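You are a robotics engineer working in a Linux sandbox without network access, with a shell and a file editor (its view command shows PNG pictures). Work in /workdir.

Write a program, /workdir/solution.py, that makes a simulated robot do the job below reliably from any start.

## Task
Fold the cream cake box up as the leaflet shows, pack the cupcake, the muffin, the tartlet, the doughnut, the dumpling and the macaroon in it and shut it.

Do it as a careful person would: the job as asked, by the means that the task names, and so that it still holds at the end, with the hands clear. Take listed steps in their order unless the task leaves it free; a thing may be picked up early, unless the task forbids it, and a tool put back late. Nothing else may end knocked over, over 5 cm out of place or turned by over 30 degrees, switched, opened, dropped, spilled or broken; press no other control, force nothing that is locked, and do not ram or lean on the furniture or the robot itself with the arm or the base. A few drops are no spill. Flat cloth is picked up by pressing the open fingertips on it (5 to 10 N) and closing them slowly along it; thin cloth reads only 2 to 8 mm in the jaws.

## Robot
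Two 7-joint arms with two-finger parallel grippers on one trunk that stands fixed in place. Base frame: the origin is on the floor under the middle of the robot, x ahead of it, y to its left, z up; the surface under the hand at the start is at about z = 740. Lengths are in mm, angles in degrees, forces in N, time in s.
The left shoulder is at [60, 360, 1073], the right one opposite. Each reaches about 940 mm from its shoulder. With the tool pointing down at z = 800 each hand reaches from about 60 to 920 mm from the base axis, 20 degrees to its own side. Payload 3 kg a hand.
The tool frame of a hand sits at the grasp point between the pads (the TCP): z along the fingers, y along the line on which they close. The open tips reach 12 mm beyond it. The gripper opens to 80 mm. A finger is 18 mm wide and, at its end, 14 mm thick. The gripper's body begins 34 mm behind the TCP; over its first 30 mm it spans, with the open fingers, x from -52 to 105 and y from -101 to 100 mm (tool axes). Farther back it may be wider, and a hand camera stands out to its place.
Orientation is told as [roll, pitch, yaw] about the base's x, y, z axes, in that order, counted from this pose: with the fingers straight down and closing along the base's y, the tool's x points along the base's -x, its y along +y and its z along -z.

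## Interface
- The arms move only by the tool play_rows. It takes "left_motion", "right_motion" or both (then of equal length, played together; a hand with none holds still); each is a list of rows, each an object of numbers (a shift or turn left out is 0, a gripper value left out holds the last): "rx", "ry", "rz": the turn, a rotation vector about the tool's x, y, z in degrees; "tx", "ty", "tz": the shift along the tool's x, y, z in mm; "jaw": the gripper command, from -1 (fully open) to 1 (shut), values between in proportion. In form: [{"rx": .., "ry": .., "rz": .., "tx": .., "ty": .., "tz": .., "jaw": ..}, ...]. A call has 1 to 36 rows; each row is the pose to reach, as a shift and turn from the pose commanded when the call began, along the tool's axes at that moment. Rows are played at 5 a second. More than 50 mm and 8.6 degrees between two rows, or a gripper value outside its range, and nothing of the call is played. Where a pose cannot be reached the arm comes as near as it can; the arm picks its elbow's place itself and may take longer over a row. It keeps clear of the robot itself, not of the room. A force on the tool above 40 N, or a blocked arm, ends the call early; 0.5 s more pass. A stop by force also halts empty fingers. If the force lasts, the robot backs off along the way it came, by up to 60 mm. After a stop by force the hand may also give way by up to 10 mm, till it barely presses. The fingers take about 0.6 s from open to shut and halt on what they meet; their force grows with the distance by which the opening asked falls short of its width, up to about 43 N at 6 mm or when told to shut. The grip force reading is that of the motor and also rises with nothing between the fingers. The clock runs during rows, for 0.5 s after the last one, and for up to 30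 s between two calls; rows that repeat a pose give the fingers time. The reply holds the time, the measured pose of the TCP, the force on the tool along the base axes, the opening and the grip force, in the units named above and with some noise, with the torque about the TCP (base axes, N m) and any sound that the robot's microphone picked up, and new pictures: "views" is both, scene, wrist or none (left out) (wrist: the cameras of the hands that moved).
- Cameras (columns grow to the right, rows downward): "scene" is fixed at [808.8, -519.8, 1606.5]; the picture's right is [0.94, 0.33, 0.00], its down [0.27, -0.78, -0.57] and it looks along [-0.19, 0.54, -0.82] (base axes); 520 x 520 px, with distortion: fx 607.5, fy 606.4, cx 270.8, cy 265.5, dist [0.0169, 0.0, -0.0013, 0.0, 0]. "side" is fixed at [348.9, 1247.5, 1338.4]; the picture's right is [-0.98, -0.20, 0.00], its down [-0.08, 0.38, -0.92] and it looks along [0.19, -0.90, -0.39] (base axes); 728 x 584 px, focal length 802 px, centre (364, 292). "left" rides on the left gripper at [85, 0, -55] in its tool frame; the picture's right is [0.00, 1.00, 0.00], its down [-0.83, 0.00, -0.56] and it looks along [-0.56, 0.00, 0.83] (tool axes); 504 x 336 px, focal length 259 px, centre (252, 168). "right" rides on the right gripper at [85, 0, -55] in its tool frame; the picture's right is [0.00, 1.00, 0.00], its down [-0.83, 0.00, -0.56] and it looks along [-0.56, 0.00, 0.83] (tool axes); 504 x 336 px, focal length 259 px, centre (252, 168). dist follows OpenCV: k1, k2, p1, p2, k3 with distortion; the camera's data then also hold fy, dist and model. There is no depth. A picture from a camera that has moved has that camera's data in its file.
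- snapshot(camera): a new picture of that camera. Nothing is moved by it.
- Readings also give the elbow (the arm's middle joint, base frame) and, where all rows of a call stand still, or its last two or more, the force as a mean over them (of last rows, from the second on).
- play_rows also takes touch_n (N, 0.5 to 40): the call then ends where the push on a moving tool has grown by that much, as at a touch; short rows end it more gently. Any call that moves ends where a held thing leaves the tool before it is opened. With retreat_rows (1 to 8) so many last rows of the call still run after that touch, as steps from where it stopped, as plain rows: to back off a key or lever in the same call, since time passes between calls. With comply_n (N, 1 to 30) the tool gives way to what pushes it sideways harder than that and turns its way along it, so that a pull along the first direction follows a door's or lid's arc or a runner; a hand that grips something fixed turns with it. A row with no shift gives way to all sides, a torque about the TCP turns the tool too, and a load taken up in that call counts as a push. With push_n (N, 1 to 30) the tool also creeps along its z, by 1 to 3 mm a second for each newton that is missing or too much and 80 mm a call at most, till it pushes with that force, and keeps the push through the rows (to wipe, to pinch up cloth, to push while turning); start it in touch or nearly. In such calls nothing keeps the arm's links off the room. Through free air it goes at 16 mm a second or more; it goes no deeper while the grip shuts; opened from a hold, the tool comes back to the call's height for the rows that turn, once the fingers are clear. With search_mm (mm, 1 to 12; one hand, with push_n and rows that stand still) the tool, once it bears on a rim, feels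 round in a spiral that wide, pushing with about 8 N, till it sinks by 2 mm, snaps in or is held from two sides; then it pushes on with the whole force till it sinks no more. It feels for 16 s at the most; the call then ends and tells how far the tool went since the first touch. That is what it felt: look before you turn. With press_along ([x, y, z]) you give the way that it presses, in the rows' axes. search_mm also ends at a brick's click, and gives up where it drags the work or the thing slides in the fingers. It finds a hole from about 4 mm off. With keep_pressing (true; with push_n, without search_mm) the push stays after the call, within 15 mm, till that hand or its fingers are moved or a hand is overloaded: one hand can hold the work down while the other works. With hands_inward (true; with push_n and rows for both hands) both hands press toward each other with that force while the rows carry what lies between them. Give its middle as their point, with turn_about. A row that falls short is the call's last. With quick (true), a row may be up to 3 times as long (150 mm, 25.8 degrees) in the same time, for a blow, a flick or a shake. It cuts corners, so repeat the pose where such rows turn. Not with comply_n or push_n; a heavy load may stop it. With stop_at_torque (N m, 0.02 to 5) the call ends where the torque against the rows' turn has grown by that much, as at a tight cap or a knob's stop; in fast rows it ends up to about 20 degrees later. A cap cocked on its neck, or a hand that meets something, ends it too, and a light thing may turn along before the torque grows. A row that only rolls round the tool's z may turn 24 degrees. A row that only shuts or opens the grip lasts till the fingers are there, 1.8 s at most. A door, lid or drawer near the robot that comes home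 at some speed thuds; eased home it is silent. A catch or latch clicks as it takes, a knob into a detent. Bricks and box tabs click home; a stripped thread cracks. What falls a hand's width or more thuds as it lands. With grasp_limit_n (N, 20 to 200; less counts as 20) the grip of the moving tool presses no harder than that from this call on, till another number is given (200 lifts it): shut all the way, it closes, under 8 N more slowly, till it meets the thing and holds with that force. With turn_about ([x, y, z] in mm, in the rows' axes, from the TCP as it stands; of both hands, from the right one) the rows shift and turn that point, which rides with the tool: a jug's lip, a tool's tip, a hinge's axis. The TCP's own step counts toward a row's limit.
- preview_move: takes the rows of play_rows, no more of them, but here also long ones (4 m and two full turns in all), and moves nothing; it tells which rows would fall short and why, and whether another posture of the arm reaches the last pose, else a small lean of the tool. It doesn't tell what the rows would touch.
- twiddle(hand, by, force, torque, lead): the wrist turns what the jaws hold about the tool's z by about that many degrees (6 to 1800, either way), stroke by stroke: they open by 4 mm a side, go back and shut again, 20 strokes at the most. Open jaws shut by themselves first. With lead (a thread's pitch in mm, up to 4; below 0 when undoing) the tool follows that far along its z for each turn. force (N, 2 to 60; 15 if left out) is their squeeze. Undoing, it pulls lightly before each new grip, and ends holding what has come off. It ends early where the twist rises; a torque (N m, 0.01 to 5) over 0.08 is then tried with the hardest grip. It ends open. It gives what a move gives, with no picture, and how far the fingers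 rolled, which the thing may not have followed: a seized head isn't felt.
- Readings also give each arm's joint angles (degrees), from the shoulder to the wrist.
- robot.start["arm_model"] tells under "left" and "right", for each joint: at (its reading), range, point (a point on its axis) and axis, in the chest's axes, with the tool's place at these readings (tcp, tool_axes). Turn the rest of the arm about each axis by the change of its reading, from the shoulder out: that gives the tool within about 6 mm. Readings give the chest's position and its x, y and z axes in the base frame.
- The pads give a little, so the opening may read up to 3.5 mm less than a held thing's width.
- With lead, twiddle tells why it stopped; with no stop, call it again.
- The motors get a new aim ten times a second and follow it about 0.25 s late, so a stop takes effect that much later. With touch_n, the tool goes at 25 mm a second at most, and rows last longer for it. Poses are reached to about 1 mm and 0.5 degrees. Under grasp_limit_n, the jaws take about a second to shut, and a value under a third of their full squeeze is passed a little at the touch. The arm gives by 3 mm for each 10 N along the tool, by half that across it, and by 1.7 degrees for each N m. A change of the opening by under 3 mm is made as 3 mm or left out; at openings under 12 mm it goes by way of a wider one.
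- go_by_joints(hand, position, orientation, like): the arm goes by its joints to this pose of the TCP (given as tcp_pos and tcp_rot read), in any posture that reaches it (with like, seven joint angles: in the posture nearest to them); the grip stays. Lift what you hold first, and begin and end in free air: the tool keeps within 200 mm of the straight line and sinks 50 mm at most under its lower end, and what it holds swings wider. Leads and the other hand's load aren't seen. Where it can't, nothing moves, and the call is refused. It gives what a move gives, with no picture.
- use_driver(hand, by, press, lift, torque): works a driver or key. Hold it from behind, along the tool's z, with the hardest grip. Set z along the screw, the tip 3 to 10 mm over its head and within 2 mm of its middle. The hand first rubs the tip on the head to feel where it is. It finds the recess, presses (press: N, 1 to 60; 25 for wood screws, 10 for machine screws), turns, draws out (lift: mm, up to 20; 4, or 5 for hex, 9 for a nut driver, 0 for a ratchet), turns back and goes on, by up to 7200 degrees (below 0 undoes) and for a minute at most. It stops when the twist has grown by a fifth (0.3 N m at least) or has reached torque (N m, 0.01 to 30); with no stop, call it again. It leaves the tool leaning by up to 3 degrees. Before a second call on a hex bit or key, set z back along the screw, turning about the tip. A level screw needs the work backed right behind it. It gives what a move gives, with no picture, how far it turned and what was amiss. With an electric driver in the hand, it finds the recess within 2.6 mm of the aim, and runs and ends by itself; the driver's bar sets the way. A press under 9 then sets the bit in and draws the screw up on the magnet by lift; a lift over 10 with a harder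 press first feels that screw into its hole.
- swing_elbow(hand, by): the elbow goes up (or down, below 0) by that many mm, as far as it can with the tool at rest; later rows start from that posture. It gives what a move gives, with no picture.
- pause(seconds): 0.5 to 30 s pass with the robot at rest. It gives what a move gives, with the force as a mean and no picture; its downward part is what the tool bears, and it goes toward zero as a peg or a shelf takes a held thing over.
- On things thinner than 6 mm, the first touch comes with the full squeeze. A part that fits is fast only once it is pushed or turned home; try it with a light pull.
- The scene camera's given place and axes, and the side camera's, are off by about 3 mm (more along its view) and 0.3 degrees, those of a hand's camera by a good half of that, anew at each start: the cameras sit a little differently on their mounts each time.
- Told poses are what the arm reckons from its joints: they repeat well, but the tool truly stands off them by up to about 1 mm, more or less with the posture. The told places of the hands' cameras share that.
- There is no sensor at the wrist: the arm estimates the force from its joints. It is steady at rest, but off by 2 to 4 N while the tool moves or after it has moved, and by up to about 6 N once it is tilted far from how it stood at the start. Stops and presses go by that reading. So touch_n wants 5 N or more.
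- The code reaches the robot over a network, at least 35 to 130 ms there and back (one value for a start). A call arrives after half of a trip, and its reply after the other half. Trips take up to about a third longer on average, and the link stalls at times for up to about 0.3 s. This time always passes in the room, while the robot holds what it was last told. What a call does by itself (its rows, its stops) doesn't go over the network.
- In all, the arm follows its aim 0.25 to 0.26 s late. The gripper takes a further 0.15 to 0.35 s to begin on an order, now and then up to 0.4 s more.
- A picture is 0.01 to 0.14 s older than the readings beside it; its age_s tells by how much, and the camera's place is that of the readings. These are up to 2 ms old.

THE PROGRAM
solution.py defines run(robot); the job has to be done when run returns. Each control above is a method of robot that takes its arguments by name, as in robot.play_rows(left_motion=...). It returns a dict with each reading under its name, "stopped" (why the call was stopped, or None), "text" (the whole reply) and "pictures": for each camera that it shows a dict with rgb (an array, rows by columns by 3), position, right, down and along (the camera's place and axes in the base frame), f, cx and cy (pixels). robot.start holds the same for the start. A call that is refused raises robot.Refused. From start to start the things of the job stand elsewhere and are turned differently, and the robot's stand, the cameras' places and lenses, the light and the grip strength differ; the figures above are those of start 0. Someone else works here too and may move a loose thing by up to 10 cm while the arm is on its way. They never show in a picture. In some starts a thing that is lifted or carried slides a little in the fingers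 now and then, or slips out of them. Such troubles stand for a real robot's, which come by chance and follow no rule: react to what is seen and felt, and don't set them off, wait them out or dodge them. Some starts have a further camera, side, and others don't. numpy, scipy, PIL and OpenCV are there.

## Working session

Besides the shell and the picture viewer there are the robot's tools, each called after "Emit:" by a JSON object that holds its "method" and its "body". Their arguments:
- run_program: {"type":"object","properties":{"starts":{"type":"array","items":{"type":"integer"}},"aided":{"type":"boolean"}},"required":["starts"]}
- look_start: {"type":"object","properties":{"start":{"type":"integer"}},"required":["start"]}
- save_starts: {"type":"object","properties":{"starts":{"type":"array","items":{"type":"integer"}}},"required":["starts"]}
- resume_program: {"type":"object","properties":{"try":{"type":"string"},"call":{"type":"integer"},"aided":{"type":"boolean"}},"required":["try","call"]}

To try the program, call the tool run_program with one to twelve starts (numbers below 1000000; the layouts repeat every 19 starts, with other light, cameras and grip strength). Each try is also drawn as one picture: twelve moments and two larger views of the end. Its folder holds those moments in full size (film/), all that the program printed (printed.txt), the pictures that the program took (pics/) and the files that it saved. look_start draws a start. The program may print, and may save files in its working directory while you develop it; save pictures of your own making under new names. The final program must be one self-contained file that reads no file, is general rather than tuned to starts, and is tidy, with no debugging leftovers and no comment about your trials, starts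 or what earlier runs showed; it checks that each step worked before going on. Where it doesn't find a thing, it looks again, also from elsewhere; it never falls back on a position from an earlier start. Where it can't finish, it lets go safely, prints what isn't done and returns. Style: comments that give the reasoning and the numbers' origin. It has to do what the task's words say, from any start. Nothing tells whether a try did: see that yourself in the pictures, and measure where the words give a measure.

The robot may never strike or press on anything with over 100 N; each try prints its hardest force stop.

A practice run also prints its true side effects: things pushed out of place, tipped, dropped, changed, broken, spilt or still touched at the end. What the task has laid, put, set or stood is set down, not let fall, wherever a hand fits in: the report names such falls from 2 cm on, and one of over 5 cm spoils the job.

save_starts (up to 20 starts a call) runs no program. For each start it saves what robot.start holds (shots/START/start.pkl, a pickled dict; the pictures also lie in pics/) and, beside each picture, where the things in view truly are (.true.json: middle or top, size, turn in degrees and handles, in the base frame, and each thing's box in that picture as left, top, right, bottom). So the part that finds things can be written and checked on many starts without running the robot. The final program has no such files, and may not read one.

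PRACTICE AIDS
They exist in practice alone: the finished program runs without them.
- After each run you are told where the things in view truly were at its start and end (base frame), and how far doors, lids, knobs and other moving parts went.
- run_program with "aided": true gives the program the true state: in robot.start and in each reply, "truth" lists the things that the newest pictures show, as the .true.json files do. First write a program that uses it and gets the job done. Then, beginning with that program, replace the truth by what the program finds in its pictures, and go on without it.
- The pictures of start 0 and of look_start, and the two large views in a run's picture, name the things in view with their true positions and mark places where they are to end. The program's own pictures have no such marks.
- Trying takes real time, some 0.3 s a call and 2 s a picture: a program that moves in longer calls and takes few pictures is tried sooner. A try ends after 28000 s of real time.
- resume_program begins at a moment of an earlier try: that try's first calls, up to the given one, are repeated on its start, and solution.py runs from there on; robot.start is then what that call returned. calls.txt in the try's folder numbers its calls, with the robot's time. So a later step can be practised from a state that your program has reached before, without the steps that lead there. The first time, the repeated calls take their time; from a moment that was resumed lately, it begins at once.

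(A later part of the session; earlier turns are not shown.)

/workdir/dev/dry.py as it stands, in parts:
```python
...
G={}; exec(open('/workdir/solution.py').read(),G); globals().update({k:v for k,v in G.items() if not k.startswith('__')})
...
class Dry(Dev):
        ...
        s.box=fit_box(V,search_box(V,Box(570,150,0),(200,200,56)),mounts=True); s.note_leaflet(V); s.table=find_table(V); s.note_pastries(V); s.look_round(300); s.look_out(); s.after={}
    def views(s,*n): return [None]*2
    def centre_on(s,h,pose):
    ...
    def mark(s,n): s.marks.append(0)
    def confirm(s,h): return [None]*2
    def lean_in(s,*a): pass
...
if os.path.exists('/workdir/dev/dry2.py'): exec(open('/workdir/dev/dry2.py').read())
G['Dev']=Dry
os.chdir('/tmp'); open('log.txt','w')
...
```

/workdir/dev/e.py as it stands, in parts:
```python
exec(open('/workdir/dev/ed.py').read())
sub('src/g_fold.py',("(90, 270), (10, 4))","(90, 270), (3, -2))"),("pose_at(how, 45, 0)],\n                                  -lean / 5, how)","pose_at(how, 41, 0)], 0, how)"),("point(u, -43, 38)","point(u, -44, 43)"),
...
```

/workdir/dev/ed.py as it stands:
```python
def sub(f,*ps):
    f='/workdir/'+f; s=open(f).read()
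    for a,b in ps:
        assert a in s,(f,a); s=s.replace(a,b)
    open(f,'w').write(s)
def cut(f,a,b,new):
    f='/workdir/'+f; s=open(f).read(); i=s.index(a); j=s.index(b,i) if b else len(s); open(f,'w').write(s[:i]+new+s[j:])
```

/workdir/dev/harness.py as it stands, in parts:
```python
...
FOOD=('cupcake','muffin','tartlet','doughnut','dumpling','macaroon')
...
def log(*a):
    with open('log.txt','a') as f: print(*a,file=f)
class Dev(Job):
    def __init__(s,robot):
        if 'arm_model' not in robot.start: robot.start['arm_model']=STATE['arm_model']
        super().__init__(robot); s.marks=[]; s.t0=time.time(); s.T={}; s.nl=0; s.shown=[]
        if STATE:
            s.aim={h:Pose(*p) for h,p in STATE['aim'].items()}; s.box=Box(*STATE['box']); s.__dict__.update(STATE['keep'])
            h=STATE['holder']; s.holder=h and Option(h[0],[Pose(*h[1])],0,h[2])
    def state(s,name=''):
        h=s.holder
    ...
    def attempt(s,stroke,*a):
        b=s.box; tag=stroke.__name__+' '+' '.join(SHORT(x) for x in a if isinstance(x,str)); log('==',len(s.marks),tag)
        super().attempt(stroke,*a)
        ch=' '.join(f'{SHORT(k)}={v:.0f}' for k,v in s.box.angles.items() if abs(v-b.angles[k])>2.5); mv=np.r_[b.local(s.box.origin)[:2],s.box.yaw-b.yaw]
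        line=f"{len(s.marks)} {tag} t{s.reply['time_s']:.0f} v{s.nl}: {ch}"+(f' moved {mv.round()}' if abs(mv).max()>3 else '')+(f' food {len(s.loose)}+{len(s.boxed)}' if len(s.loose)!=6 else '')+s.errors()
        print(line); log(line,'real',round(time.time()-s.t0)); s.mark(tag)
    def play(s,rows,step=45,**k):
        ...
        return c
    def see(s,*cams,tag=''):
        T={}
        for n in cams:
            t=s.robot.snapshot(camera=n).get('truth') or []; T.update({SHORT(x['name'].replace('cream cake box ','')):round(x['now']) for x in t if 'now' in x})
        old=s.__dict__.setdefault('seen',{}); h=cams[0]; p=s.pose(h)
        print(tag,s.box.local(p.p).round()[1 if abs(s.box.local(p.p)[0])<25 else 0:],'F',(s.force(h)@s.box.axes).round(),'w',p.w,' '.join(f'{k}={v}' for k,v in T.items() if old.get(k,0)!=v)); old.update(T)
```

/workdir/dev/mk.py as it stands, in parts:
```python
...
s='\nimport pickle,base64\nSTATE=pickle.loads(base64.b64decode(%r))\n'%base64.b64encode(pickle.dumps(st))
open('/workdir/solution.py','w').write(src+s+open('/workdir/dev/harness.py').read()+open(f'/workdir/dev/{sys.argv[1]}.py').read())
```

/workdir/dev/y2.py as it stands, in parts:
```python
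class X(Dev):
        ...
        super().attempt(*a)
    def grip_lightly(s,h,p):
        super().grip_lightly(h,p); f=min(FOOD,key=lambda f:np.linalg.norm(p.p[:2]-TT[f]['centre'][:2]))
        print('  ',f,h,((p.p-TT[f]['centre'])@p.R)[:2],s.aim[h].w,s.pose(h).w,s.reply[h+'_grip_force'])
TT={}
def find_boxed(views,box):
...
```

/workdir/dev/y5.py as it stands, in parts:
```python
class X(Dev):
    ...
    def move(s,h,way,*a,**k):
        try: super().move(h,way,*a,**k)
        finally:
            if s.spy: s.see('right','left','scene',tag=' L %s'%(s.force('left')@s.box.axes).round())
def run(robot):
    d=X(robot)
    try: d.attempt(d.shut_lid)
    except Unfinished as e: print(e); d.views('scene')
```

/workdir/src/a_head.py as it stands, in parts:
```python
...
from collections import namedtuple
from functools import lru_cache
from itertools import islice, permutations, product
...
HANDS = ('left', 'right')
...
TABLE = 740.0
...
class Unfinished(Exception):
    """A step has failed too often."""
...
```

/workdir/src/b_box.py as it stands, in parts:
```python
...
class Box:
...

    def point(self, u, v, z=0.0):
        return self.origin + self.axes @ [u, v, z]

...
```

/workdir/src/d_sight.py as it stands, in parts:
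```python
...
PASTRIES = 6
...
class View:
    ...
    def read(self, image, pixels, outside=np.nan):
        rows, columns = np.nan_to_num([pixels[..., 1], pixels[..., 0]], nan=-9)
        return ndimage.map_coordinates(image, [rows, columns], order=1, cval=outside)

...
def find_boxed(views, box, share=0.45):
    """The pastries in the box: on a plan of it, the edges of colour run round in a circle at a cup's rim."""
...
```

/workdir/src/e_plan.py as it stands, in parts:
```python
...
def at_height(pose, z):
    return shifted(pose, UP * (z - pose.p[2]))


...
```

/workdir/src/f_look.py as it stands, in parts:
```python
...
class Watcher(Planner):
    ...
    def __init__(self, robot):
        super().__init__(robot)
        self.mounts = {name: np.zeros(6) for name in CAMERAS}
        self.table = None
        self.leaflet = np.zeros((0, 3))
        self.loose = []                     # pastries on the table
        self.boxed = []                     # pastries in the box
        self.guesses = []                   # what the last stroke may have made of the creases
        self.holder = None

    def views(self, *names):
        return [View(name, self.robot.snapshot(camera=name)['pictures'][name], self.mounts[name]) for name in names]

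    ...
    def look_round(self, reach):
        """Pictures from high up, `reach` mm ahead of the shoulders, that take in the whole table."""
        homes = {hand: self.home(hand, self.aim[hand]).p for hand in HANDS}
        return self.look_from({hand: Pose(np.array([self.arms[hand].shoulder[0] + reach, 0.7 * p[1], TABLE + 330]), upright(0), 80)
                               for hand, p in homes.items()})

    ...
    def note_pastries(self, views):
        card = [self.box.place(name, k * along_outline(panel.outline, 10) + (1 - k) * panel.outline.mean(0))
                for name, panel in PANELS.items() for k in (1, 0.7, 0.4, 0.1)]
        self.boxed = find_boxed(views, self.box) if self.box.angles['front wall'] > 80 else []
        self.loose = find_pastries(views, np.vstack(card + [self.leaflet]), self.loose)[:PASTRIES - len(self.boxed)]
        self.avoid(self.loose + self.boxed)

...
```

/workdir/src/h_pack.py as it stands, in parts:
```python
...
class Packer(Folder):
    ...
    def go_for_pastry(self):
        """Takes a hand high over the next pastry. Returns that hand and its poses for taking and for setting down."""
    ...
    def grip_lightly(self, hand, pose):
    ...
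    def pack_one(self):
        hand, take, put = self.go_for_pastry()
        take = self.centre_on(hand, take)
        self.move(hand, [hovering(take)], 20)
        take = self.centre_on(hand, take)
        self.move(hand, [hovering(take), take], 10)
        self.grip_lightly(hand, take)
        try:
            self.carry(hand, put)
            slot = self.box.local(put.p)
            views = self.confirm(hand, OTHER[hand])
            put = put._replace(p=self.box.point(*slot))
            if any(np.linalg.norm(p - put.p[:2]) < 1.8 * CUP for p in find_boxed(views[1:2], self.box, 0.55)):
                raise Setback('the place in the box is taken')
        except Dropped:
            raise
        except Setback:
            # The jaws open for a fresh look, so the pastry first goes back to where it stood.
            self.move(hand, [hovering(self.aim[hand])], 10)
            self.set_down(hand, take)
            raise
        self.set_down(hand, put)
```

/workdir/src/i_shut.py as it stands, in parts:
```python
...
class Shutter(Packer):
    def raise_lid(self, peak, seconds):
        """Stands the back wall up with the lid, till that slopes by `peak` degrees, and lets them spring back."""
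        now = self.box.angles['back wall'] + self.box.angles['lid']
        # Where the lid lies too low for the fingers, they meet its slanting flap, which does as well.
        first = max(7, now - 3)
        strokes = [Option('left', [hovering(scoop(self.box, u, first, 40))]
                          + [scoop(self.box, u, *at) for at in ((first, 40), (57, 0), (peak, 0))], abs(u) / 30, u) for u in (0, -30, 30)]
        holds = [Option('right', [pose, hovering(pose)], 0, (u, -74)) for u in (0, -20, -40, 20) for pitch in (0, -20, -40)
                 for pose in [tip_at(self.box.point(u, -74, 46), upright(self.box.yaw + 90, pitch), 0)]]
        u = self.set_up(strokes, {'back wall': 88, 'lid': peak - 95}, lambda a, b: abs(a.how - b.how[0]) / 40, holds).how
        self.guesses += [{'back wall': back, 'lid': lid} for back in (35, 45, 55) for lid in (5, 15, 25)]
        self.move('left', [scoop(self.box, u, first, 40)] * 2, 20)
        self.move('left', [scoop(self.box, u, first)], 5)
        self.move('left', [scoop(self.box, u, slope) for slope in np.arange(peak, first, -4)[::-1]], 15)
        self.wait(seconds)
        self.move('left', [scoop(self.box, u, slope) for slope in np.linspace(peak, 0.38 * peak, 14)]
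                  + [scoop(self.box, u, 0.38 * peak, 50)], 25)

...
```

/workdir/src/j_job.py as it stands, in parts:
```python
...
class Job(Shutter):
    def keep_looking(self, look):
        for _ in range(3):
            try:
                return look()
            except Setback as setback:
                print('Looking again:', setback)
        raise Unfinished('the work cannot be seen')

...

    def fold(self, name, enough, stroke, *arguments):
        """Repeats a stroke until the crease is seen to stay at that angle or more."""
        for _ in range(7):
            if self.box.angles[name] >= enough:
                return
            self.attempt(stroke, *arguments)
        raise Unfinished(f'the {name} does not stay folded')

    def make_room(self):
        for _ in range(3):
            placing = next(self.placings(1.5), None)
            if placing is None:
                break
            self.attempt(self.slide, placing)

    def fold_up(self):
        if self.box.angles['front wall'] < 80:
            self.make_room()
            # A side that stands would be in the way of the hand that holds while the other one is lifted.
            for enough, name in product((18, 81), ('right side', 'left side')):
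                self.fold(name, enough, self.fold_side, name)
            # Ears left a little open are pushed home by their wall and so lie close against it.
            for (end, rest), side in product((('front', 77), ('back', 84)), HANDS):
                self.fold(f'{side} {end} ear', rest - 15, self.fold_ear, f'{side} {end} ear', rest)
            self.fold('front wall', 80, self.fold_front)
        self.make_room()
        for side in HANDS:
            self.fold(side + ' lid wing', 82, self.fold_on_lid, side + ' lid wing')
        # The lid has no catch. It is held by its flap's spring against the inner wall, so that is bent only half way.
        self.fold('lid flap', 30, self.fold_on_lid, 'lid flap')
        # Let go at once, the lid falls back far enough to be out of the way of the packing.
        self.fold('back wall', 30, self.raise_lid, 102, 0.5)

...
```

```bash
cd /workdir; python3 - <<'E'
exec(open('/workdir/dev/ed.py').read())
sub('src/b_box.py',('''    def point(self, u''','''    def slope(self):
        """How far the lid has come round in all; 180 is shut."""
        return self.angles['back wall'] + self.angles['lid']

    def point(self, u'''))
sub('src/f_look.py',("        self.boxed = find_boxed(views, self.box) if self.box.angles['front wall'] > 80 else []\n",""),
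('''        self.guesses = []
        self.note_pastries(views)
''','''            if box.slope() < 60 or len(self.boxed) < PASTRIES:
                self.boxed = find_boxed(views[1:], box)
        self.guesses = []
        self.note_pastries(views)

    def search_table(self):
        self.note_pastries(self.look_round(300) + self.look_round(480)[1:])
'''))
sub('src/i_shut.py',("        now = self.box.angles['back wall'] + self.box.angles['lid']\n",""),("max(7, now - 3)","max(7, self.box.slope() - 3)"))
cut('src/j_job.py','    def fold(self','    def make_room','''    def until(self, done, what, stroke, *arguments, tries=7):
        """Repeats a stroke until it is seen to have worked."""
        for _ in range(tries):
            if not done():
                self.attempt(stroke, *arguments)
        if not done():
            raise Unfinished(what)

    def fold(self, name, enough, stroke, *arguments):
        self.until(lambda: self.box.angles[name] >= enough, f'the {name} does not stay folded', stroke, *arguments)

''')
cut('src/j_job.py',"        self.fold('back wall', 30",None,'''        self.until(lambda: self.box.slope() > 30, 'the lid does not rise', self.raise_lid, 102, 0.5)

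    def pack(self):
        self.until(lambda: len(self.boxed) == PASTRIES, 'some pastries are not in the box', self.pack_one, tries=3 * PASTRIES)

    def shut(self):
        self.until(lambda: self.box.slope() > 58, 'the lid does not rise', self.raise_lid, 134, 4)
        self.until(lambda: self.box.slope() > 176, 'the lid does not stay shut', self.shut_lid, tries=4)
''')
sub('src/h_pack.py',('''        hand, take, put = self.go_for_pastry()
''','''        if not self.loose:
            self.search_table()
        hand, take, put = self.go_for_pastry()
'''))
open('/workdir/src/z_run.py','w').write('''

def run(robot):
    job = Job(robot)
    steps = [('folding the box', job.fold_up), ('packing the pastries', job.pack), ('shutting the lid', job.shut)]
    try:
        job.keep_looking(job.survey)
        while steps:
            steps[0][1]()
            steps.pop(0)
        print('The box is folded, packed and shut.')
    except Unfinished as reason:
        print(f'Not done, since {reason}:', ', '.join(name for name, _ in steps))
        job.withdraw()
''')
sub('src/j_job.py',('''    def make_room(self):''','''    def withdraw(self):
        """Lets go, and takes each hand straight up as far as it will go."""
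        for hand in HANDS:
            with suppress(Setback):
                pose = self.aim[hand]._replace(w=min(80, self.pose(hand).w + 8))
                self.move(hand, [pose] * 4 + [at_height(pose, max(pose.p[2], TABLE + 230))], 10)

    def make_room(self):'''))
sub('src/a_head.py',("from functools","from contextlib import suppress\nfrom functools"))
sub('dev/harness.py',("    def see(s,","""    def grip_lightly(s,h,p):
        super().grip_lightly(h,p); T=s.T; f=min([f for f in FOOD if f in T],key=lambda f:np.linalg.norm(p.p[:2]-T[f]['centre'][:2]),default=None)
        log('  GRIP',f,h,f and ((p.p-T[f]['centre'])@p.R)[:2],round(np.degrees(np.arcsin(p.R[2,0]))),s.aim[h].w,s.pose(h).w,s.reply[h+'_grip_force'])
    def see(s,"""),
("        print(line); log(line,","        log(line,"),
("class Dev(Job):","def print(*a,**k):\n    if 'file' in k or 'end' in k: __builtins__['print'](*a,**k)\n    else: log('!',' '.join(map(str,a)).split(' (the readings')[0])\nclass Dev(Job):"))
E
cat > dev/sm.sh <<'E'
#!/bin/bash
# summary of runs: sm.sh 103 [width]
for d in /workdir/runs/$1*; do echo "=== $(basename $d)"; grep -E '^(!|[0-9])' $d/log.txt | sed 's/fold_//; s/ real [0-9]*//; s/ t[0-9]* v/ v/; s/  */ /g; s/\[ /[/g; s/\. / /g; s/\.\]/]/g; s/Setback: //; s/the force on the tool passed its limit at //' | tr -d "'" | cut -c1-${2:-110} | paste -sd'|'; done
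E
chmod +x dev/sm.sh; python3 dev/mk.py y1; timeout 500 python3 dev/dry.py 0 1 2>&1 | tail
```

```text
  File "/workdir/dev/dry.py", line 45, in attempt
    b=s.box; Job.attempt(s,stroke,*a)
             ~~~~~~~~~~~^^^^^^^^^^^^^
  File "<string>", line 1610, in attempt
  File "/workdir/dev/dry.py", line 31, in pack_one
    super().pack_one(); s.loose=[p for p in s.loose if np.linalg.norm(p-s.src)>5]; (s.boxed if s.dst[2]>762 else s.loose).append(s.dst[:2]); s.avoid(s.loose+s.boxed)
    ~~~~~~~~~~~~~~~~^^
  File "<string>", line 1484, in pack_one
  File "<string>", line 1465, in carry
TypeError: empty_handed() takes 2 positional arguments but 3 were given
```

```bash
cd /workdir && python3 - <<'E'
exec(open('/workdir/dev/ed.py').read())
sub('dev/dry.py',("def views(s,*n): return [None]*2","def views(s,*n): return [None]*len(n)"),("def confirm(s,h)","def confirm(s,*h)"),("G['Dev']=Dry","import builtins; print=G['print']=builtins.print\nG['Dev']=Dry; G['empty_handed']=lambda *a:False; G['find_boxed']=lambda *a:[]"))
E
timeout 500 python3 dev/dry.py 0 1 2>&1 | tail
```

```text
===== 0 -> [552. 156.   1.]  r 0 90 [-0. 31.]  r 0 30 [53. 31.]  r 0 150 [-53.  31.]  r 0 90 [ -0. -22.]  r 0 45 [ 53. -22.]  r 0 45 [-53. -22.] shut [551.7 156.2] 1 t 911.1 cpu 44
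===== 1 -> [534. 134.  -1.]  r 0 90 [-0. 31.]  r 0 30 [53. 31.]  r 0 150 [-53.  31.]  r 0 90 [ -0. -22.]  r 0 135 [ 53. -22.]  r 0 135 [-53. -22.] shut [533.7 134.4] -1 t 923.5 cpu 45
```

Emit:
{"method": "run_program", "body": {"starts": [0,1,2,3], "aided": true}}

```text
start 0: the program ran to its end; ended at 688 s after 460 calls; force stops 0; side effects: none; picture: runs/103_start0/film.png
truly, at the start (base frame, mm): cream cake box middle [572.0, 117.0, 741.0], turned 1.0 degrees; cupcake middle [590.0, -228.0, 754.0], turned -3.0 degrees; cream cake box inside top [572.0, 119.0, 743.0], turned 1.0 degrees; muffin middle [720.0, -254.0, 755.0], turned -153.0 degrees; tartlet middle [611.0, -96.0, 752.0], turned 5.0 degrees; doughnut middle [448.0, -168.0, 754.0], turned 89.0 degrees; dumpling middle [528.0, -154.0, 755.0], turned -11.0 degrees; macaroon middle [733.0, -76.0, 755.0], turned 81.0 degrees; cream cake box left side middle [452.0, 115.0, 741.0], turned to 0.0 degrees (shut 90.0, open 0.0); cream cake box back wall middle [570.0, 215.0, 741.0], turned to -0.0 degrees (shut 90.0, open 0.0); cream cake box left back ear middle [450.0, 212.0, 741.0], turned to 0.0 degrees (shut 90.0, open 0.0); cream cake box front wall middle [574.0, 19.0, 741.0], turned to -0.0 degrees (shut 90.0, open 0.0); cream cake box left front ear middle [454.0, 14.0, 741.0], turned to -0.0 degrees (shut 90.0, open 0.0); cream cake box lid middle [569.0, 308.0, 741.0], turned to 0.0 degrees (shut 90.0, open 0.0); cream cake box left lid wing middle [458.0, 309.0, 741.0], turned to 0.0 degrees (shut 90.0, open 0.0); cream cake box wall top middle [575.0, -6.0, 741.0], turned to -0.0 degrees (shut 90.0, open 0.0)
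truly, at the end (base frame, mm): cream cake box middle [559.0, 200.0, 742.0], turned -2.0 degrees; cupcake middle [590.0, -228.0, 754.0], turned -3.0 degrees; cream cake box inside top [559.0, 202.0, 743.0], turned -2.0 degrees; muffin middle [720.0, -254.0, 755.0], turned -153.0 degrees; tartlet middle [611.0, -96.0, 752.0], turned 5.0 degrees; doughnut middle [448.0, -168.0, 754.0], turned 89.0 degrees; dumpling middle [528.0, -154.0, 755.0], turned -11.0 degrees; macaroon middle [733.0, -76.0, 755.0], turned 81.0 degrees; cream cake box inner wall middle [555.0, 99.0, 801.0], turned to 1.4 degrees (shut 90.0, open 0.0); cream cake box wall top middle [555.0, 95.0, 777.0], turned to 50.4 degrees (shut 90.0, open 0.0); cream cake box front wall middle [555.0, 109.0, 758.0], turned to 47.9 degrees (shut 90.0, open 0.0); cream cake box lid middle [566.0, 391.0, 742.0], turned to 0.0 degrees (shut 90.0, open 0.0); cream cake box lid flap middle [570.0, 480.0, 741.0], turned to 0.0 degrees (shut 90.0, open 0.0); cream cake box right front ear middle [630.0, 120.0, 766.0], turned to 81.1 degrees (shut 90.0, open 0.0); cream cake box left front ear middle [482.0, 127.0, 765.0], turned to 83.0 degrees (shut 90.0, open 0.0); cream cake box left lid wing middle [456.0, 398.0, 742.0], turned to 0.1 degrees (shut 90.0, open 0.0)
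truly, parts that move: cream cake box left side turns from 90 (shut) to 0 (open) degrees: 0 at the start, 0 to 146.9 on the way, 85.7 at the end; cream cake box back wall turns from 90 (shut) to 0 (open) degrees: -0 at the start, -0.1 to 0.1 on the way, -0 at the end; cream cake box left back ear turns from 90 (shut) to 0 (open) degrees: 0 at the start, -29.1 to 140.7 on the way, 80.5 at the end; cream cake box front wall turns from 90 (shut) to 0 (open) degrees: -0 at the start, -0.1 to 89.6 on the way, 47.9 at the end; cream cake box left front ear turns from 90 (shut) to 0 (open) degrees: -0 at the start, -29.2 to 128.1 on the way, 83 at the end; cream cake box lid turns from 90 (shut) to 0 (open) degrees: 0 at the start, -0.1 to 0.1 on the way, 0 at the end; cream cake box left lid wing turns from 90 (shut) to 0 (open) degrees: 0 at the start, 0 to 0.1 on the way, 0.1 at the end; cream cake box wall top turns from 90 (shut) to 0 (open) degrees: -0 at the start, -0 to 89.2 on the way, 50.4 at the end

start 1: the program crashed; ended at 1040 s after 699 calls; force stops 1, the hardest at 40 N; side effects: order cake is still touched; picture: runs/103_start1/film.png
truly, at the start (base frame, mm): cream cake box middle [552.0, 118.0, 741.0], turned -9.0 degrees; cupcake middle [383.0, -326.0, 754.0], turned -102.0 degrees; cream cake box inside top [552.0, 120.0, 743.0], turned -9.0 degrees; muffin middle [615.0, -231.0, 755.0], turned 42.0 degrees; tartlet middle [656.0, -146.0, 752.0], turned -150.0 degrees; doughnut middle [534.0, -325.0, 754.0], turned -160.0 degrees; dumpling middle [522.0, -151.0, 755.0], turned 54.0 degrees; macaroon middle [455.0, -370.0, 755.0], turned 89.0 degrees; cream cake box right side middle [671.0, 99.0, 741.0], turned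 to 0.0 degrees (shut 90.0, open 0.0); cream cake box back wall middle [568.0, 215.0, 741.0], turned to -0.0 degrees (shut 90.0, open 0.0); cream cake box right back ear middle [686.0, 195.0, 741.0], turned to 0.0 degrees (shut 90.0, open 0.0); cream cake box front wall middle [537.0, 21.0, 741.0], turned to -0.0 degrees (shut 90.0, open 0.0); cream cake box right front ear middle [655.0, 0.0, 741.0], turned to -0.0 degrees (shut 90.0, open 0.0); cream cake box wall top middle [533.0, -4.0, 741.0], turned to -0.0 degrees (shut 90.0, open 0.0); cream cake box left side middle [433.0, 137.0, 741.0], turned to 0.0 degrees (shut 90.0, open 0.0); cream cake box inner wall middle [529.0, -28.0, 741.0], turned to 0.0 degrees (shut 90.0, open 0.0)
truly, at the end (base frame, mm): cream cake box middle [560.0, 127.0, 741.0], turned -6.0 degrees; cupcake middle [383.0, -326.0, 754.0], turned -102.0 degrees; cream cake box inside top [560.0, 129.0, 743.0], turned -6.0 degrees; muffin middle [615.0, -231.0, 755.0], turned 42.0 degrees; tartlet middle [656.0, -146.0, 752.0], turned -150.0 degrees; doughnut middle [534.0, -325.0, 754.0], turned -160.0 degrees; dumpling middle [563.0, 161.0, 809.0], turned 54.0 degrees; macaroon middle [455.0, -370.0, 755.0], turned 89.0 degrees; cream cake box back wall middle [569.0, 221.0, 755.0], turned to 37.4 degrees (shut 90.0, open 0.0); cream cake box left back ear middle [493.0, 210.0, 763.0], turned to 84.1 degrees (shut 90.0, open 0.0); cream cake box right back ear middle [642.0, 195.0, 763.0], turned to 84.0 degrees (shut 90.0, open 0.0); cream cake box wall top middle [553.0, 54.0, 785.0], turned to 86.7 degrees (shut 90.0, open 0.0); cream cake box inner wall middle [553.0, 58.0, 764.0], turned to 92.4 degrees (shut 90.0, open 0.0);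 cream cake box left side middle [461.0, 137.0, 763.0], turned to 89.0 degrees (shut 90.0, open 0.0); cream cake box right side middle [659.0, 118.0, 763.0], turned to 89.0 degrees (shut 90.0, open 0.0); cream cake box front wall middle [552.0, 51.0, 763.0], turned to 89.3 degrees (shut 90.0, open 0.0)
truly, parts that move: cream cake box right side turns from 90 (shut) to 0 (open) degrees: 0 at the start, 0 to 144.4 on the way, 89 at the end; cream cake box back wall turns from 90 (shut) to 0 (open) degrees: -0 at the start, -0.1 to 37.4 on the way, 37.4 at the end; cream cake box right back ear turns from 90 (shut) to 0 (open) degrees: 0 at the start, -23.3 to 140.2 on the way, 84 at the end; cream cake box front wall turns from 90 (shut) to 0 (open) degrees: -0 at the start, -0.1 to 90.6 on the way, 89.3 at the end; cream cake box right front ear turns from 90 (shut) to 0 (open) degrees: -0 at the start, -23.4 to 128.6 on the way, 89.5 at the end; cream cake box wall top turns from 90 (shut) to 0 (open) degrees: -0 at the start, -0 to 97.5 on the way, 86.7 at the end; cream cake box left side turns from 90 (shut) to 0 (open) degrees: 0 at the start, -0.1 to 147.7 on the way, 89 at the end; cream cake box inner wall turns from 90 (shut) to 0 (open) degrees: 0 at the start, -1.4 to 108.4 on the way, 92.4 at the end
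Traceback (most recent call last):
  File "solution.py", line 1759, in run
    d.fold_up(); d.pack(); d.shut()
                 ~~~~~~^^
  File "solution.py", line 1659, in pack
    self.until(lambda: len(self.boxed) == PASTRIES, 'some pastries are not in the box', self.pack_one, tries=3 * PASTRIES)
    ~~~~~~~~~~^^^^^^^^^^^^^^^^^^^^^^^^^^^^^^^^^^^^^^^^^^^^^^^^^^^^^^^^^^^^^^^^^^^^^^^^^^^^^^^^^^^^^^^^^^^^^^^^^^^^^^^^^^^^
  File "solution.py", line 1619, in until
    self.attempt(stroke, *arguments)
    ~~~~~~~~~~~~^^^^^^^^^^^^^^^^^^^^
  File "solution.py", line 1713, in attempt
    super().attempt(stroke,*a)
    ~~~~~~~~~~~~~~~^^^^^^^^^^^
  File "solution.py", line 1610, in attempt
    stroke(*arguments)
    ~~~~~~^^^^^^^^^^^^
  File "solution.py", line 1486, in pack_one
    views = self.confirm(hand, OTHER[hand])
TypeError: Dev.confirm() takes 2 positional arguments but 3 were given

start 2: the program crashed; ended at 1240 s after 770 calls; force stops 1, the hardest at 43 N; side effects: order cake is still touched; picture: runs/103_start2/film.png
truly, at the start (base frame, mm): cream cake box middle [508.0, 101.0, 741.0], turned 3.0 degrees; cupcake middle [413.0, -88.0, 754.0], turned 136.0 degrees; cream cake box inside top [508.0, 102.0, 743.0], turned 3.0 degrees; muffin middle [713.0, -21.0, 755.0], turned 141.0 degrees; tartlet middle [433.0, -195.0, 752.0], turned -25.0 degrees; doughnut middle [570.0, -135.0, 754.0], turned 98.0 degrees; dumpling middle [720.0, 69.0, 755.0], turned 6.0 degrees; macaroon middle [654.0, -188.0, 755.0], turned 100.0 degrees; cream cake box back wall middle [503.0, 199.0, 741.0], turned to -0.0 degrees (shut 90.0, open 0.0); cream cake box right back ear middle [624.0, 204.0, 741.0], turned to 0.0 degrees (shut 90.0,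 open 0.0); cream cake box lid middle [499.0, 292.0, 741.0], turned to 0.0 degrees (shut 90.0, open 0.0); cream cake box right side middle [629.0, 107.0, 741.0], turned to 0.0 degrees (shut 90.0, open 0.0); cream cake box left back ear middle [383.0, 192.0, 741.0], turned to 0.0 degrees (shut 90.0, open 0.0); cream cake box left side middle [388.0, 95.0, 741.0], turned to 0.0 degrees (shut 90.0, open 0.0); cream cake box right lid wing middle [609.0, 300.0, 741.0], turned to 0.0 degrees (shut 90.0, open 0.0); cream cake box front wall middle [513.0, 2.0, 741.0], turned to -0.0 degrees (shut 90.0, open 0.0)
truly, at the end (base frame, mm): cream cake box middle [474.0, 219.0, 741.0], turned -7.0 degrees; cupcake middle [454.0, -131.0, 754.0], turned 127.0 degrees; cream cake box inside top [474.0, 221.0, 743.0], turned -7.0 degrees; muffin middle [713.0, -21.0, 755.0], turned 141.0 degrees; tartlet middle [433.0, -195.0, 752.0], turned -25.0 degrees; doughnut middle [570.0, -135.0, 754.0], turned 98.0 degrees; dumpling middle [483.0, 252.0, 808.0], turned 5.0 degrees; macaroon middle [654.0, -188.0, 755.0], turned 100.0 degrees; cream cake box back wall middle [485.0, 314.0, 751.0], turned to 26.0 degrees (shut 90.0, open 0.0); cream cake box right back ear middle [558.0, 286.0, 763.0], turned to 80.7 degrees (shut 90.0, open 0.0); cream cake box left back ear middle [409.0, 304.0, 763.0], turned to 83.1 degrees (shut 90.0, open 0.0); cream cake box wall top middle [465.0, 146.0, 785.0], turned to 81.0 degrees (shut 90.0, open 0.0); cream cake box inner wall middle [465.0, 150.0, 764.0], turned to 97.9 degrees (shut 90.0, open 0.0); cream cake box right side middle [573.0, 207.0, 763.0], turned to 88.6 degrees (shut 90.0, open 0.0); cream cake box left side middle [375.0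, 231.0, 763.0], turned to 89.3 degrees (shut 90.0, open 0.0); cream cake box front wall middle [464.0, 143.0, 763.0], turned to 89.4 degrees (shut 90.0, open 0.0)
truly, parts that move: cream cake box back wall turns from 90 (shut) to 0 (open) degrees: -0 at the start, -0.1 to 26 on the way, 26 at the end; cream cake box right back ear turns from 90 (shut) to 0 (open) degrees: 0 at the start, -18.1 to 136.8 on the way, 80.7 at the end; cream cake box lid turns from 90 (shut) to 0 (open) degrees: 0 at the start, -2.3 to 46.6 on the way, 20.9 at the end; cream cake box right side turns from 90 (shut) to 0 (open) degrees: 0 at the start, 0 to 142.5 on the way, 88.6 at the end; cream cake box left back ear turns from 90 (shut) to 0 (open) degrees: 0 at the start, -44.8 to 144.2 on the way, 83.1 at the end; cream cake box left side turns from 90 (shut) to 0 (open) degrees: 0 at the start, 0 to 150.6 on the way, 89.3 at the end; cream cake box right lid wing turns from 90 (shut) to 0 (open) degrees: 0 at the start, 0 to 150.2 on the way, 87.2 at the end; cream cake box front wall turns from 90 (shut) to 0 (open) degrees: -0 at the start, -0.1 to 93.2 on the way, 89.4 at the end
Traceback (most recent call last):
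  File "solution.py", line 1759, in run
    d.fold_up(); d.pack(); d.shut()
                 ~~~~~~^^
  File "solution.py", line 1659, in pack
    self.until(lambda: len(self.boxed) == PASTRIES, 'some pastries are not in the box', self.pack_one, tries=3 * PASTRIES)
    ~~~~~~~~~~^^^^^^^^^^^^^^^^^^^^^^^^^^^^^^^^^^^^^^^^^^^^^^^^^^^^^^^^^^^^^^^^^^^^^^^^^^^^^^^^^^^^^^^^^^^^^^^^^^^^^^^^^^^^
  File "solution.py", line 1619, in until
    self.attempt(stroke, *arguments)
    ~~~~~~~~~~~~^^^^^^^^^^^^^^^^^^^^
  File "solution.py", line 1713, in attempt
    super().attempt(stroke,*a)
    ~~~~~~~~~~~~~~~^^^^^^^^^^^
  File "solution.py", line 1610, in attempt
    stroke(*arguments)
    ~~~~~~^^^^^^^^^^^^
  File "solution.py", line 1486, in pack_one
    views = self.confirm(hand, OTHER[hand])
TypeError: Dev.confirm() takes 2 positional arguments but 3 were given

start 3: the program ran to its end; ended at 785 s after 487 calls; force stops 0; side effects: none; picture: runs/103_start3/film.png
truly, at the start (base frame, mm): cream cake box middle [700.0, 170.0, 741.0], turned -16.0 degrees; cupcake middle [646.0, -133.0, 754.0], turned 88.0 degrees; cream cake box inside top [700.0, 172.0, 743.0], turned -16.0 degrees; muffin middle [528.0, -93.0, 755.0], turned 71.0 degrees; tartlet middle [565.0, -221.0, 752.0], turned -165.0 degrees; doughnut middle [800.0, -245.0, 754.0], turned -129.0 degrees; dumpling middle [624.0, -60.0, 755.0], turned 104.0 degrees; macaroon middle [769.0, -102.0, 755.0], turned 109.0 degrees; cream cake box left front ear middle [556.0, 108.0, 741.0], turned to -0.0 degrees (shut 90.0, open 0.0); cream cake box left side middle [584.0, 204.0, 741.0], turned to 0.0 degrees (shut 90.0, open 0.0); cream cake box left back ear middle [612.0, 298.0, 741.0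], turned to 0.0 degrees (shut 90.0, open 0.0); cream cake box front wall middle [672.0, 76.0, 741.0], turned to -0.0 degrees (shut 90.0, open 0.0); cream cake box wall top middle [665.0, 52.0, 741.0], turned to -0.0 degrees (shut 90.0, open 0.0); cream cake box inner wall middle [658.0, 29.0, 741.0], turned to 0.0 degrees (shut 90.0, open 0.0); cream cake box back wall middle [728.0, 264.0, 741.0], turned to -0.0 degrees (shut 90.0, open 0.0); cream cake box left lid wing middle [648.0, 388.0, 741.0], turned to 0.0 degrees (shut 90.0, open 0.0)
truly, at the end (base frame, mm): cream cake box middle [653.0, 247.0, 742.0], turned -13.0 degrees; cupcake middle [646.0, -133.0, 754.0], turned 88.0 degrees; cream cake box inside top [654.0, 249.0, 743.0], turned -13.0 degrees; muffin middle [528.0, -93.0, 755.0], turned 71.0 degrees; tartlet middle [565.0, -221.0, 752.0], turned -165.0 degrees; doughnut middle [800.0, -245.0, 754.0], turned -129.0 degrees; dumpling middle [553.0, -5.0, 755.0], turned 99.0 degrees; macaroon middle [769.0, -102.0, 755.0], turned 109.0 degrees; cream cake box inner wall middle [631.0, 149.0, 802.0], turned to 1.5 degrees (shut 90.0, open 0.0); cream cake box wall top middle [630.0, 145.0, 778.0], turned to 48.3 degrees (shut 90.0, open 0.0); cream cake box right front ear middle [709.0, 154.0, 766.0], turned to 80.8 degrees (shut 90.0, open 0.0); cream cake box front wall middle [633.0, 158.0, 758.0], turned to 49.1 degrees (shut 90.0, open 0.0); cream cake box lid middle [696.0, 433.0, 742.0], turned to 0.0 degrees (shut 90.0, open 0.0); cream cake box lid flap middle [716.0, 520.0, 741.0], turned to 0.0 degrees (shut 90.0, open 0.0); cream cake box left lid wing middle [589.0, 461.0, 742.0], turned to 0.2 degrees (shut 90.0, open 0.0); cream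 cake box left back ear middle [596.0, 339.0, 765.0], turned to 82.3 degrees (shut 90.0, open 0.0)
truly, parts that move: cream cake box left front ear turns from 90 (shut) to 0 (open) degrees: -0 at the start, -25.7 to 131.1 on the way, 83 at the end; cream cake box left side turns from 90 (shut) to 0 (open) degrees: 0 at the start, 0 to 147.1 on the way, 85.5 at the end; cream cake box left back ear turns from 90 (shut) to 0 (open) degrees: 0 at the start, -26.1 to 143.3 on the way, 82.3 at the end; cream cake box front wall turns from 90 (shut) to 0 (open) degrees: -0 at the start, -0 to 88.8 on the way, 49.1 at the end; cream cake box wall top turns from 90 (shut) to 0 (open) degrees: -0 at the start, -0 to 85.4 on the way, 48.3 at the end; cream cake box inner wall turns from 90 (shut) to 0 (open) degrees: 0 at the start, -1.4 to 13.6 on the way, 1.5 at the end; cream cake box back wall turns from 90 (shut) to 0 (open) degrees: -0 at the start, -0.1 to 0.1 on the way, -0 at the end; cream cake box left lid wing turns from 90 (shut) to 0 (open) degrees: 0 at the start, 0 to 0.2 on the way, 0.2 at the end
```

```bash
cd /workdir; dev/sm.sh 103
```

```text
=== 103_start0
! survey [571.9 116.5] 1.1 6 |1 slide v4: moved [-14 35 -1]|2 side RS v6: RS=13|3 side RS v8: RS=31|4 side LS v10: LS=13|5 side LS v12: LS=29|6 side RS v14: RS=83 RFE=-8 RBE=-7|7 side LS v16: LS=86 LFE=-13 LBE=-12|8 ear LFE v18: LS=82 LFE=74|9 ear RFE v20: RS=80 RFE=74|10 ear LBE v22: LBE=78|11 ear RBE v24: RBE=78|12 front v26: FW=6 WT=-6 ANG ERR {WT: (-6, 4.6), FW: (6, 0.2)}|13 front v28: FW=16 WT=2 IW=4 ANG ERR {WT: (2, 14.7), FW: (16, 10.2)}|! stopped in row 8 (right hand): the force on the tool changed by as much as was asked; the commanded pose now|14 front v30: FW=47 WT=22 IW=36 moved [-0 50 -0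] ANG ERR {IW: (36, 1.4), WT: (22, 50.4)}|! the card is not pinned|15 front v31: ANG ERR {IW: (36, 1.4), WT: (22, 50.4), LFE: (74, 83.0)}|! the card is not pinned|16 front v32: ANG ERR {IW: (36, 1.4), WT: (22, 50.4), LFE: (74, 83.0)}|! the card is not pinned|17 front v33: ANG ERR {IW: (36, 1.4), WT: (22, 50.4), LFE: (74, 83.0)}|! the card is not pinned|18 front v34: ANG ERR {IW: (36, 1.4), WT: (22, 50.4), LFE: (74, 83.0)}|! UNFINISHED the front wall does not stay folded
=== 103_start1
! survey [551.6 116.1] -9.0 6 POSE ERR [-0.1 -2 -0 ] tilt 0|1 slide v4: moved [-18 11 1]|2 side RS v6: RS=18|3 side RS v8: RS=34|4 side LS v10: LS=19 POSE ERR [-0.3 -2 -0.3] tilt 0|5 side RS v12: RS=84 RFE=-8 RBE=-8 POSE ERR [-0.6 -2 -0.3] tilt 0|! stopped in row 26 (right hand): 40 N|6 side LS v14: LS=72 LFE=6 LBE=-10 moved [19 4 1] POSE ERR [-10.4 -2.3 -2.5] tilt 0 ANG ERR {LBE: (-10, 0.1)}|! the box has been moved|7 side LS v16: moved [5 0 1] POSE ERR [-5.9 -2.1 -1.7] tilt 0 ANG ERR {LBE: (-10, 0.1)}|8 side LS v18: LS=44 LFE=0 LBE=-1 moved [6 0 2] POSE ERR [-0.6 -1.9 -0.2] tilt 0|9 side LS v20: LS=86 LFE=-15 LBE=-14 POSE ERR [0 -1.7 -0.2] tilt 0|10 ear LFE v22: LS=83 LFE=75 POSE ERR [-0.5 -2.2 -0.2] tilt 0|11 ear RFE v24: RS=81 RFE=72|12 ear LBE v26: LBE=80|13 ear RBE v28: RBE=78|14 front v30: FW=4 WT=-3 POSE ERR [0.1 -1.7 -0.1] tilt 0|15 front v32: FW=18 WT=1 ANG ERR {WT: (1, 13.0), FW: (18, 12.0)}|16 front v34: FW=90 WT=85 IW=95 LS=89 LFE=90 RS=89 RFE=90|17 on_lid LLW v36: BW=8 POSE ERR [-0.7 -2.1 0.1] tilt 0|18 on_lid LLW v38: BW=3 LLW=43 POSE ERR [-0.2 -1.6 -0.2] tilt 0|19 on_lid LLW v40: LLW=87|20 on_lid RLW v42: BW=12 POSE ERR [0 -2.8 0.1] tilt 0|21 on_lid RLW v44: BW=2 RLW=41 POSE ERR [0.1 -2.1 0.4] tilt 0|22 on_lid RLW v46: RLW=89 POSE ERR [-0.2 -1.6 -0.5] tilt 0|23 on_lid LF v48: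 LF=47 POSE ERR [-0.2 -2 0.4] tilt 0|24 raise_lid v50: BW=34 lid=5 POSE ERR [-0.5 -2 0.4] tilt 0
=== 103_start2
! survey [509.8 100.4] 2.8 6 POSE ERR [1.8 -0.7 -0.2] tilt 0|1 slide v4: moved [5 73 -5]|2 side RS v6: RS=17 POSE ERR [1.9 -0.7 -0.4] tilt 0|3 side RS v8: RS=34|4 side LS v10: LS=17|5 side LS v12: LS=28 FOOD ERR [(tartlet, 12)]|! the box has been moved|6 side RS v14: FOOD ERR [(tartlet, 12)]|! the box has been moved|7 side RS v16: FOOD ERR [(tartlet, 12)]|8 side RS v18: RS=83 RFE=-5 RBE=-5 moved [-3 0 0] POSE ERR [2.1 -0.9 0.2] tilt 0 FOOD ERR [(tartlet, 12)]|9 side LS v20: LS=87 LFE=-22 LBE=-20 FOOD ERR [(tartlet, 12)]|10 ear LFE v22: LS=82 LFE=75 POSE ERR [1.9 -0.8 0.1] tilt 0 FOOD ERR [(tartlet, 12)]|11 ear RFE v24: RS=79 RFE=74 FOOD ERR [(tartlet, 14)]|12 ear LBE v26: LBE=81 FOOD ERR [(tartlet, 14)]|13 ear RBE v28: RBE=76 POSE ERR [1.8 -0.7 0.1] tilt 0 FOOD ERR [(tartlet, 14)]|14 front v30: FW=5 WT=-3 moved [-4 -3 -0] POSE ERR [1.8 -0.8 -0 ] tilt 0 ANG ERR {WT: (-3, 7.1), FW: (5, 0.1)}|15 front v32: FW=14 WT=22 IW=14 moved [-5 -2 -1] POSE ERR [2.1 -0.8 -0.1] tilt 0 ANG ERR {IW: (14, 0.7), WT: (|! a pose was out of reach|16 front v34: FW=38 WT=46 IW=-7 moved [1 78 -1] ANG ERR {WT: (46, 35.8)} FOOD ERR [(cupcake, 8), (tartlet, 14)|! stopped in row 7 (right hand): 43 N|17 front v36: FW=47 WT=49 IW=-2 moved [2 61 1] POSE ERR [1.6 -1.5 -0.3] tilt 0 FOOD ERR [(cupcake, 11), (tartl|18 front v38: FW=90 WT=85 IW=95 LS=89 LFE=90 RS=89 RFE=90 POSE ERR [2.2 -0.7 -0.3] tilt 0 FOOD ERR [(cupcake, |19 slide v40: moved [-23 -99 -2] POSE ERR [1.6 -0.6 -0.3] tilt 0 FOOD ERR [(cupcake, 11), (tartlet, 14)]|20 on_lid LLW v42: BW=8 FOOD ERR [(cupcake, 11), (tartlet, 14)]|21 on_lid LLW v44: BW=4 LLW=39 FOOD ERR [(cupcake, 11), (tartlet, 14)]|22 on_lid LLW v46: LLW=88 FOOD ERR [(cupcake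, 11), (tartlet, 14)]|23 on_lid RLW v48: BW=11 POSE ERR [1.9 -1 0.1] tilt 0 FOOD ERR [(cupcake, 11), (tartlet, 14)]|24 on_lid RLW v50: BW=4 RLW=20 FOOD ERR [(cupcake, 11), (tartlet, 14)]|25 on_lid RLW v52: RLW=44 POSE ERR [1.8 -0.7 0.1] tilt 0 FOOD ERR [(cupcake, 11), (tartlet, 14)]|26 on_lid RLW v54: RLW=88 POSE ERR [1.6 0 -0 ] tilt 0 FOOD ERR [(cupcake, 11), (tartlet, 14)]|27 on_lid LF v56: LF=48 FOOD ERR [(cupcake, 11), (tartlet, 14)]|28 raise_lid v58: BW=23 lid=24 FOOD ERR [(cupcake, 11), (tartlet, 14)]
=== 103_start3
! survey [699.1 170.1] -16.3 6 FOOD ERR [(doughnut, 10)]|1 slide v4: moved [-50 -0 2] FOOD ERR [(macaroon, 7)]|2 side RS v6: RS=17 FOOD ERR [(macaroon, 7)]|3 side RS v8: RS=34 FOOD ERR [(macaroon, 7)]|4 side LS v10: LS=17 FOOD ERR [(macaroon, 7)]|5 side LS v12: LS=32 FOOD ERR [(macaroon, 7)]|6 side RS v14: RS=83 RFE=-4 RBE=-4 FOOD ERR [(macaroon, 7)]|7 side LS v16: LS=86 LFE=-10 LBE=-10 FOOD ERR [(macaroon, 7)]|8 ear LFE v18: LS=81 LFE=159 FOOD ERR [(macaroon, 7)]|9 ear RFE v20: RS=79 RFE=15 ANG ERR {RFE: (15, 73.9)} FOOD ERR [(macaroon, 7)]|10 ear RFE v22: RFE=147 ANG ERR {RFE: (147, 74.6)} FOOD ERR [(macaroon, 7)]|11 ear LBE v24: LBE=80 ANG ERR {RFE: (147, 74.6)} FOOD ERR [(macaroon, 7)]|! the box has been moved|12 ear RBE v26: moved [7 1 1] POSE ERR [-2 0.2 0.1] tilt 0 ANG ERR {RFE: (147, 74.7)} FOOD ERR [(macaroon, 7)]|13 ear RBE v28: RBE=76 ANG ERR {RFE: (147, 74.7)} FOOD ERR [(macaroon, 7)]|14 front v30: FW=4 WT=-3 ANG ERR {RFE: (147, 74.6)} FOOD ERR [(macaroon, 7)]|15 front v32: FW=17 WT=4 ANG ERR {RFE: (147, 74.6), FW: (17, 12.2)} FOOD ERR [(macaroon, 7)]|! the hands found no room at the front wall|16 front v34: moved [-18 10 2] ANG ERR {RFE: (147, 74.5), FW: (17, 12.2)} FOOD ERR [(macaroon, 7)]|! stopped in row 10 (right hand): the force on the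 tool changed by as much as was asked; the commanded pose no|17 front v36: FW=47 WT=31 IW=26 moved [2 58 -1] ANG ERR {IW: (26, 1.5), WT: (31, 48.3), RFE: (147, 80.8)} FOOD|! the card is not pinned|18 front v37: ANG ERR {IW: (26, 1.5), WT: (31, 48.3), RFE: (147, 80.8)} FOOD ERR [(macaroon, 7)]|! the card is not pinned|19 front v38: ANG ERR {IW: (26, 1.5), WT: (31, 48.3), RFE: (147, 80.8)} FOOD ERR [(macaroon, 7)]|! the card is not pinned|20 front v39: ANG ERR {IW: (26, 1.5), WT: (31, 48.3), RFE: (147, 80.8)} FOOD ERR [(macaroon, 7)]|! UNFINISHED the front wall does not stay folded
```

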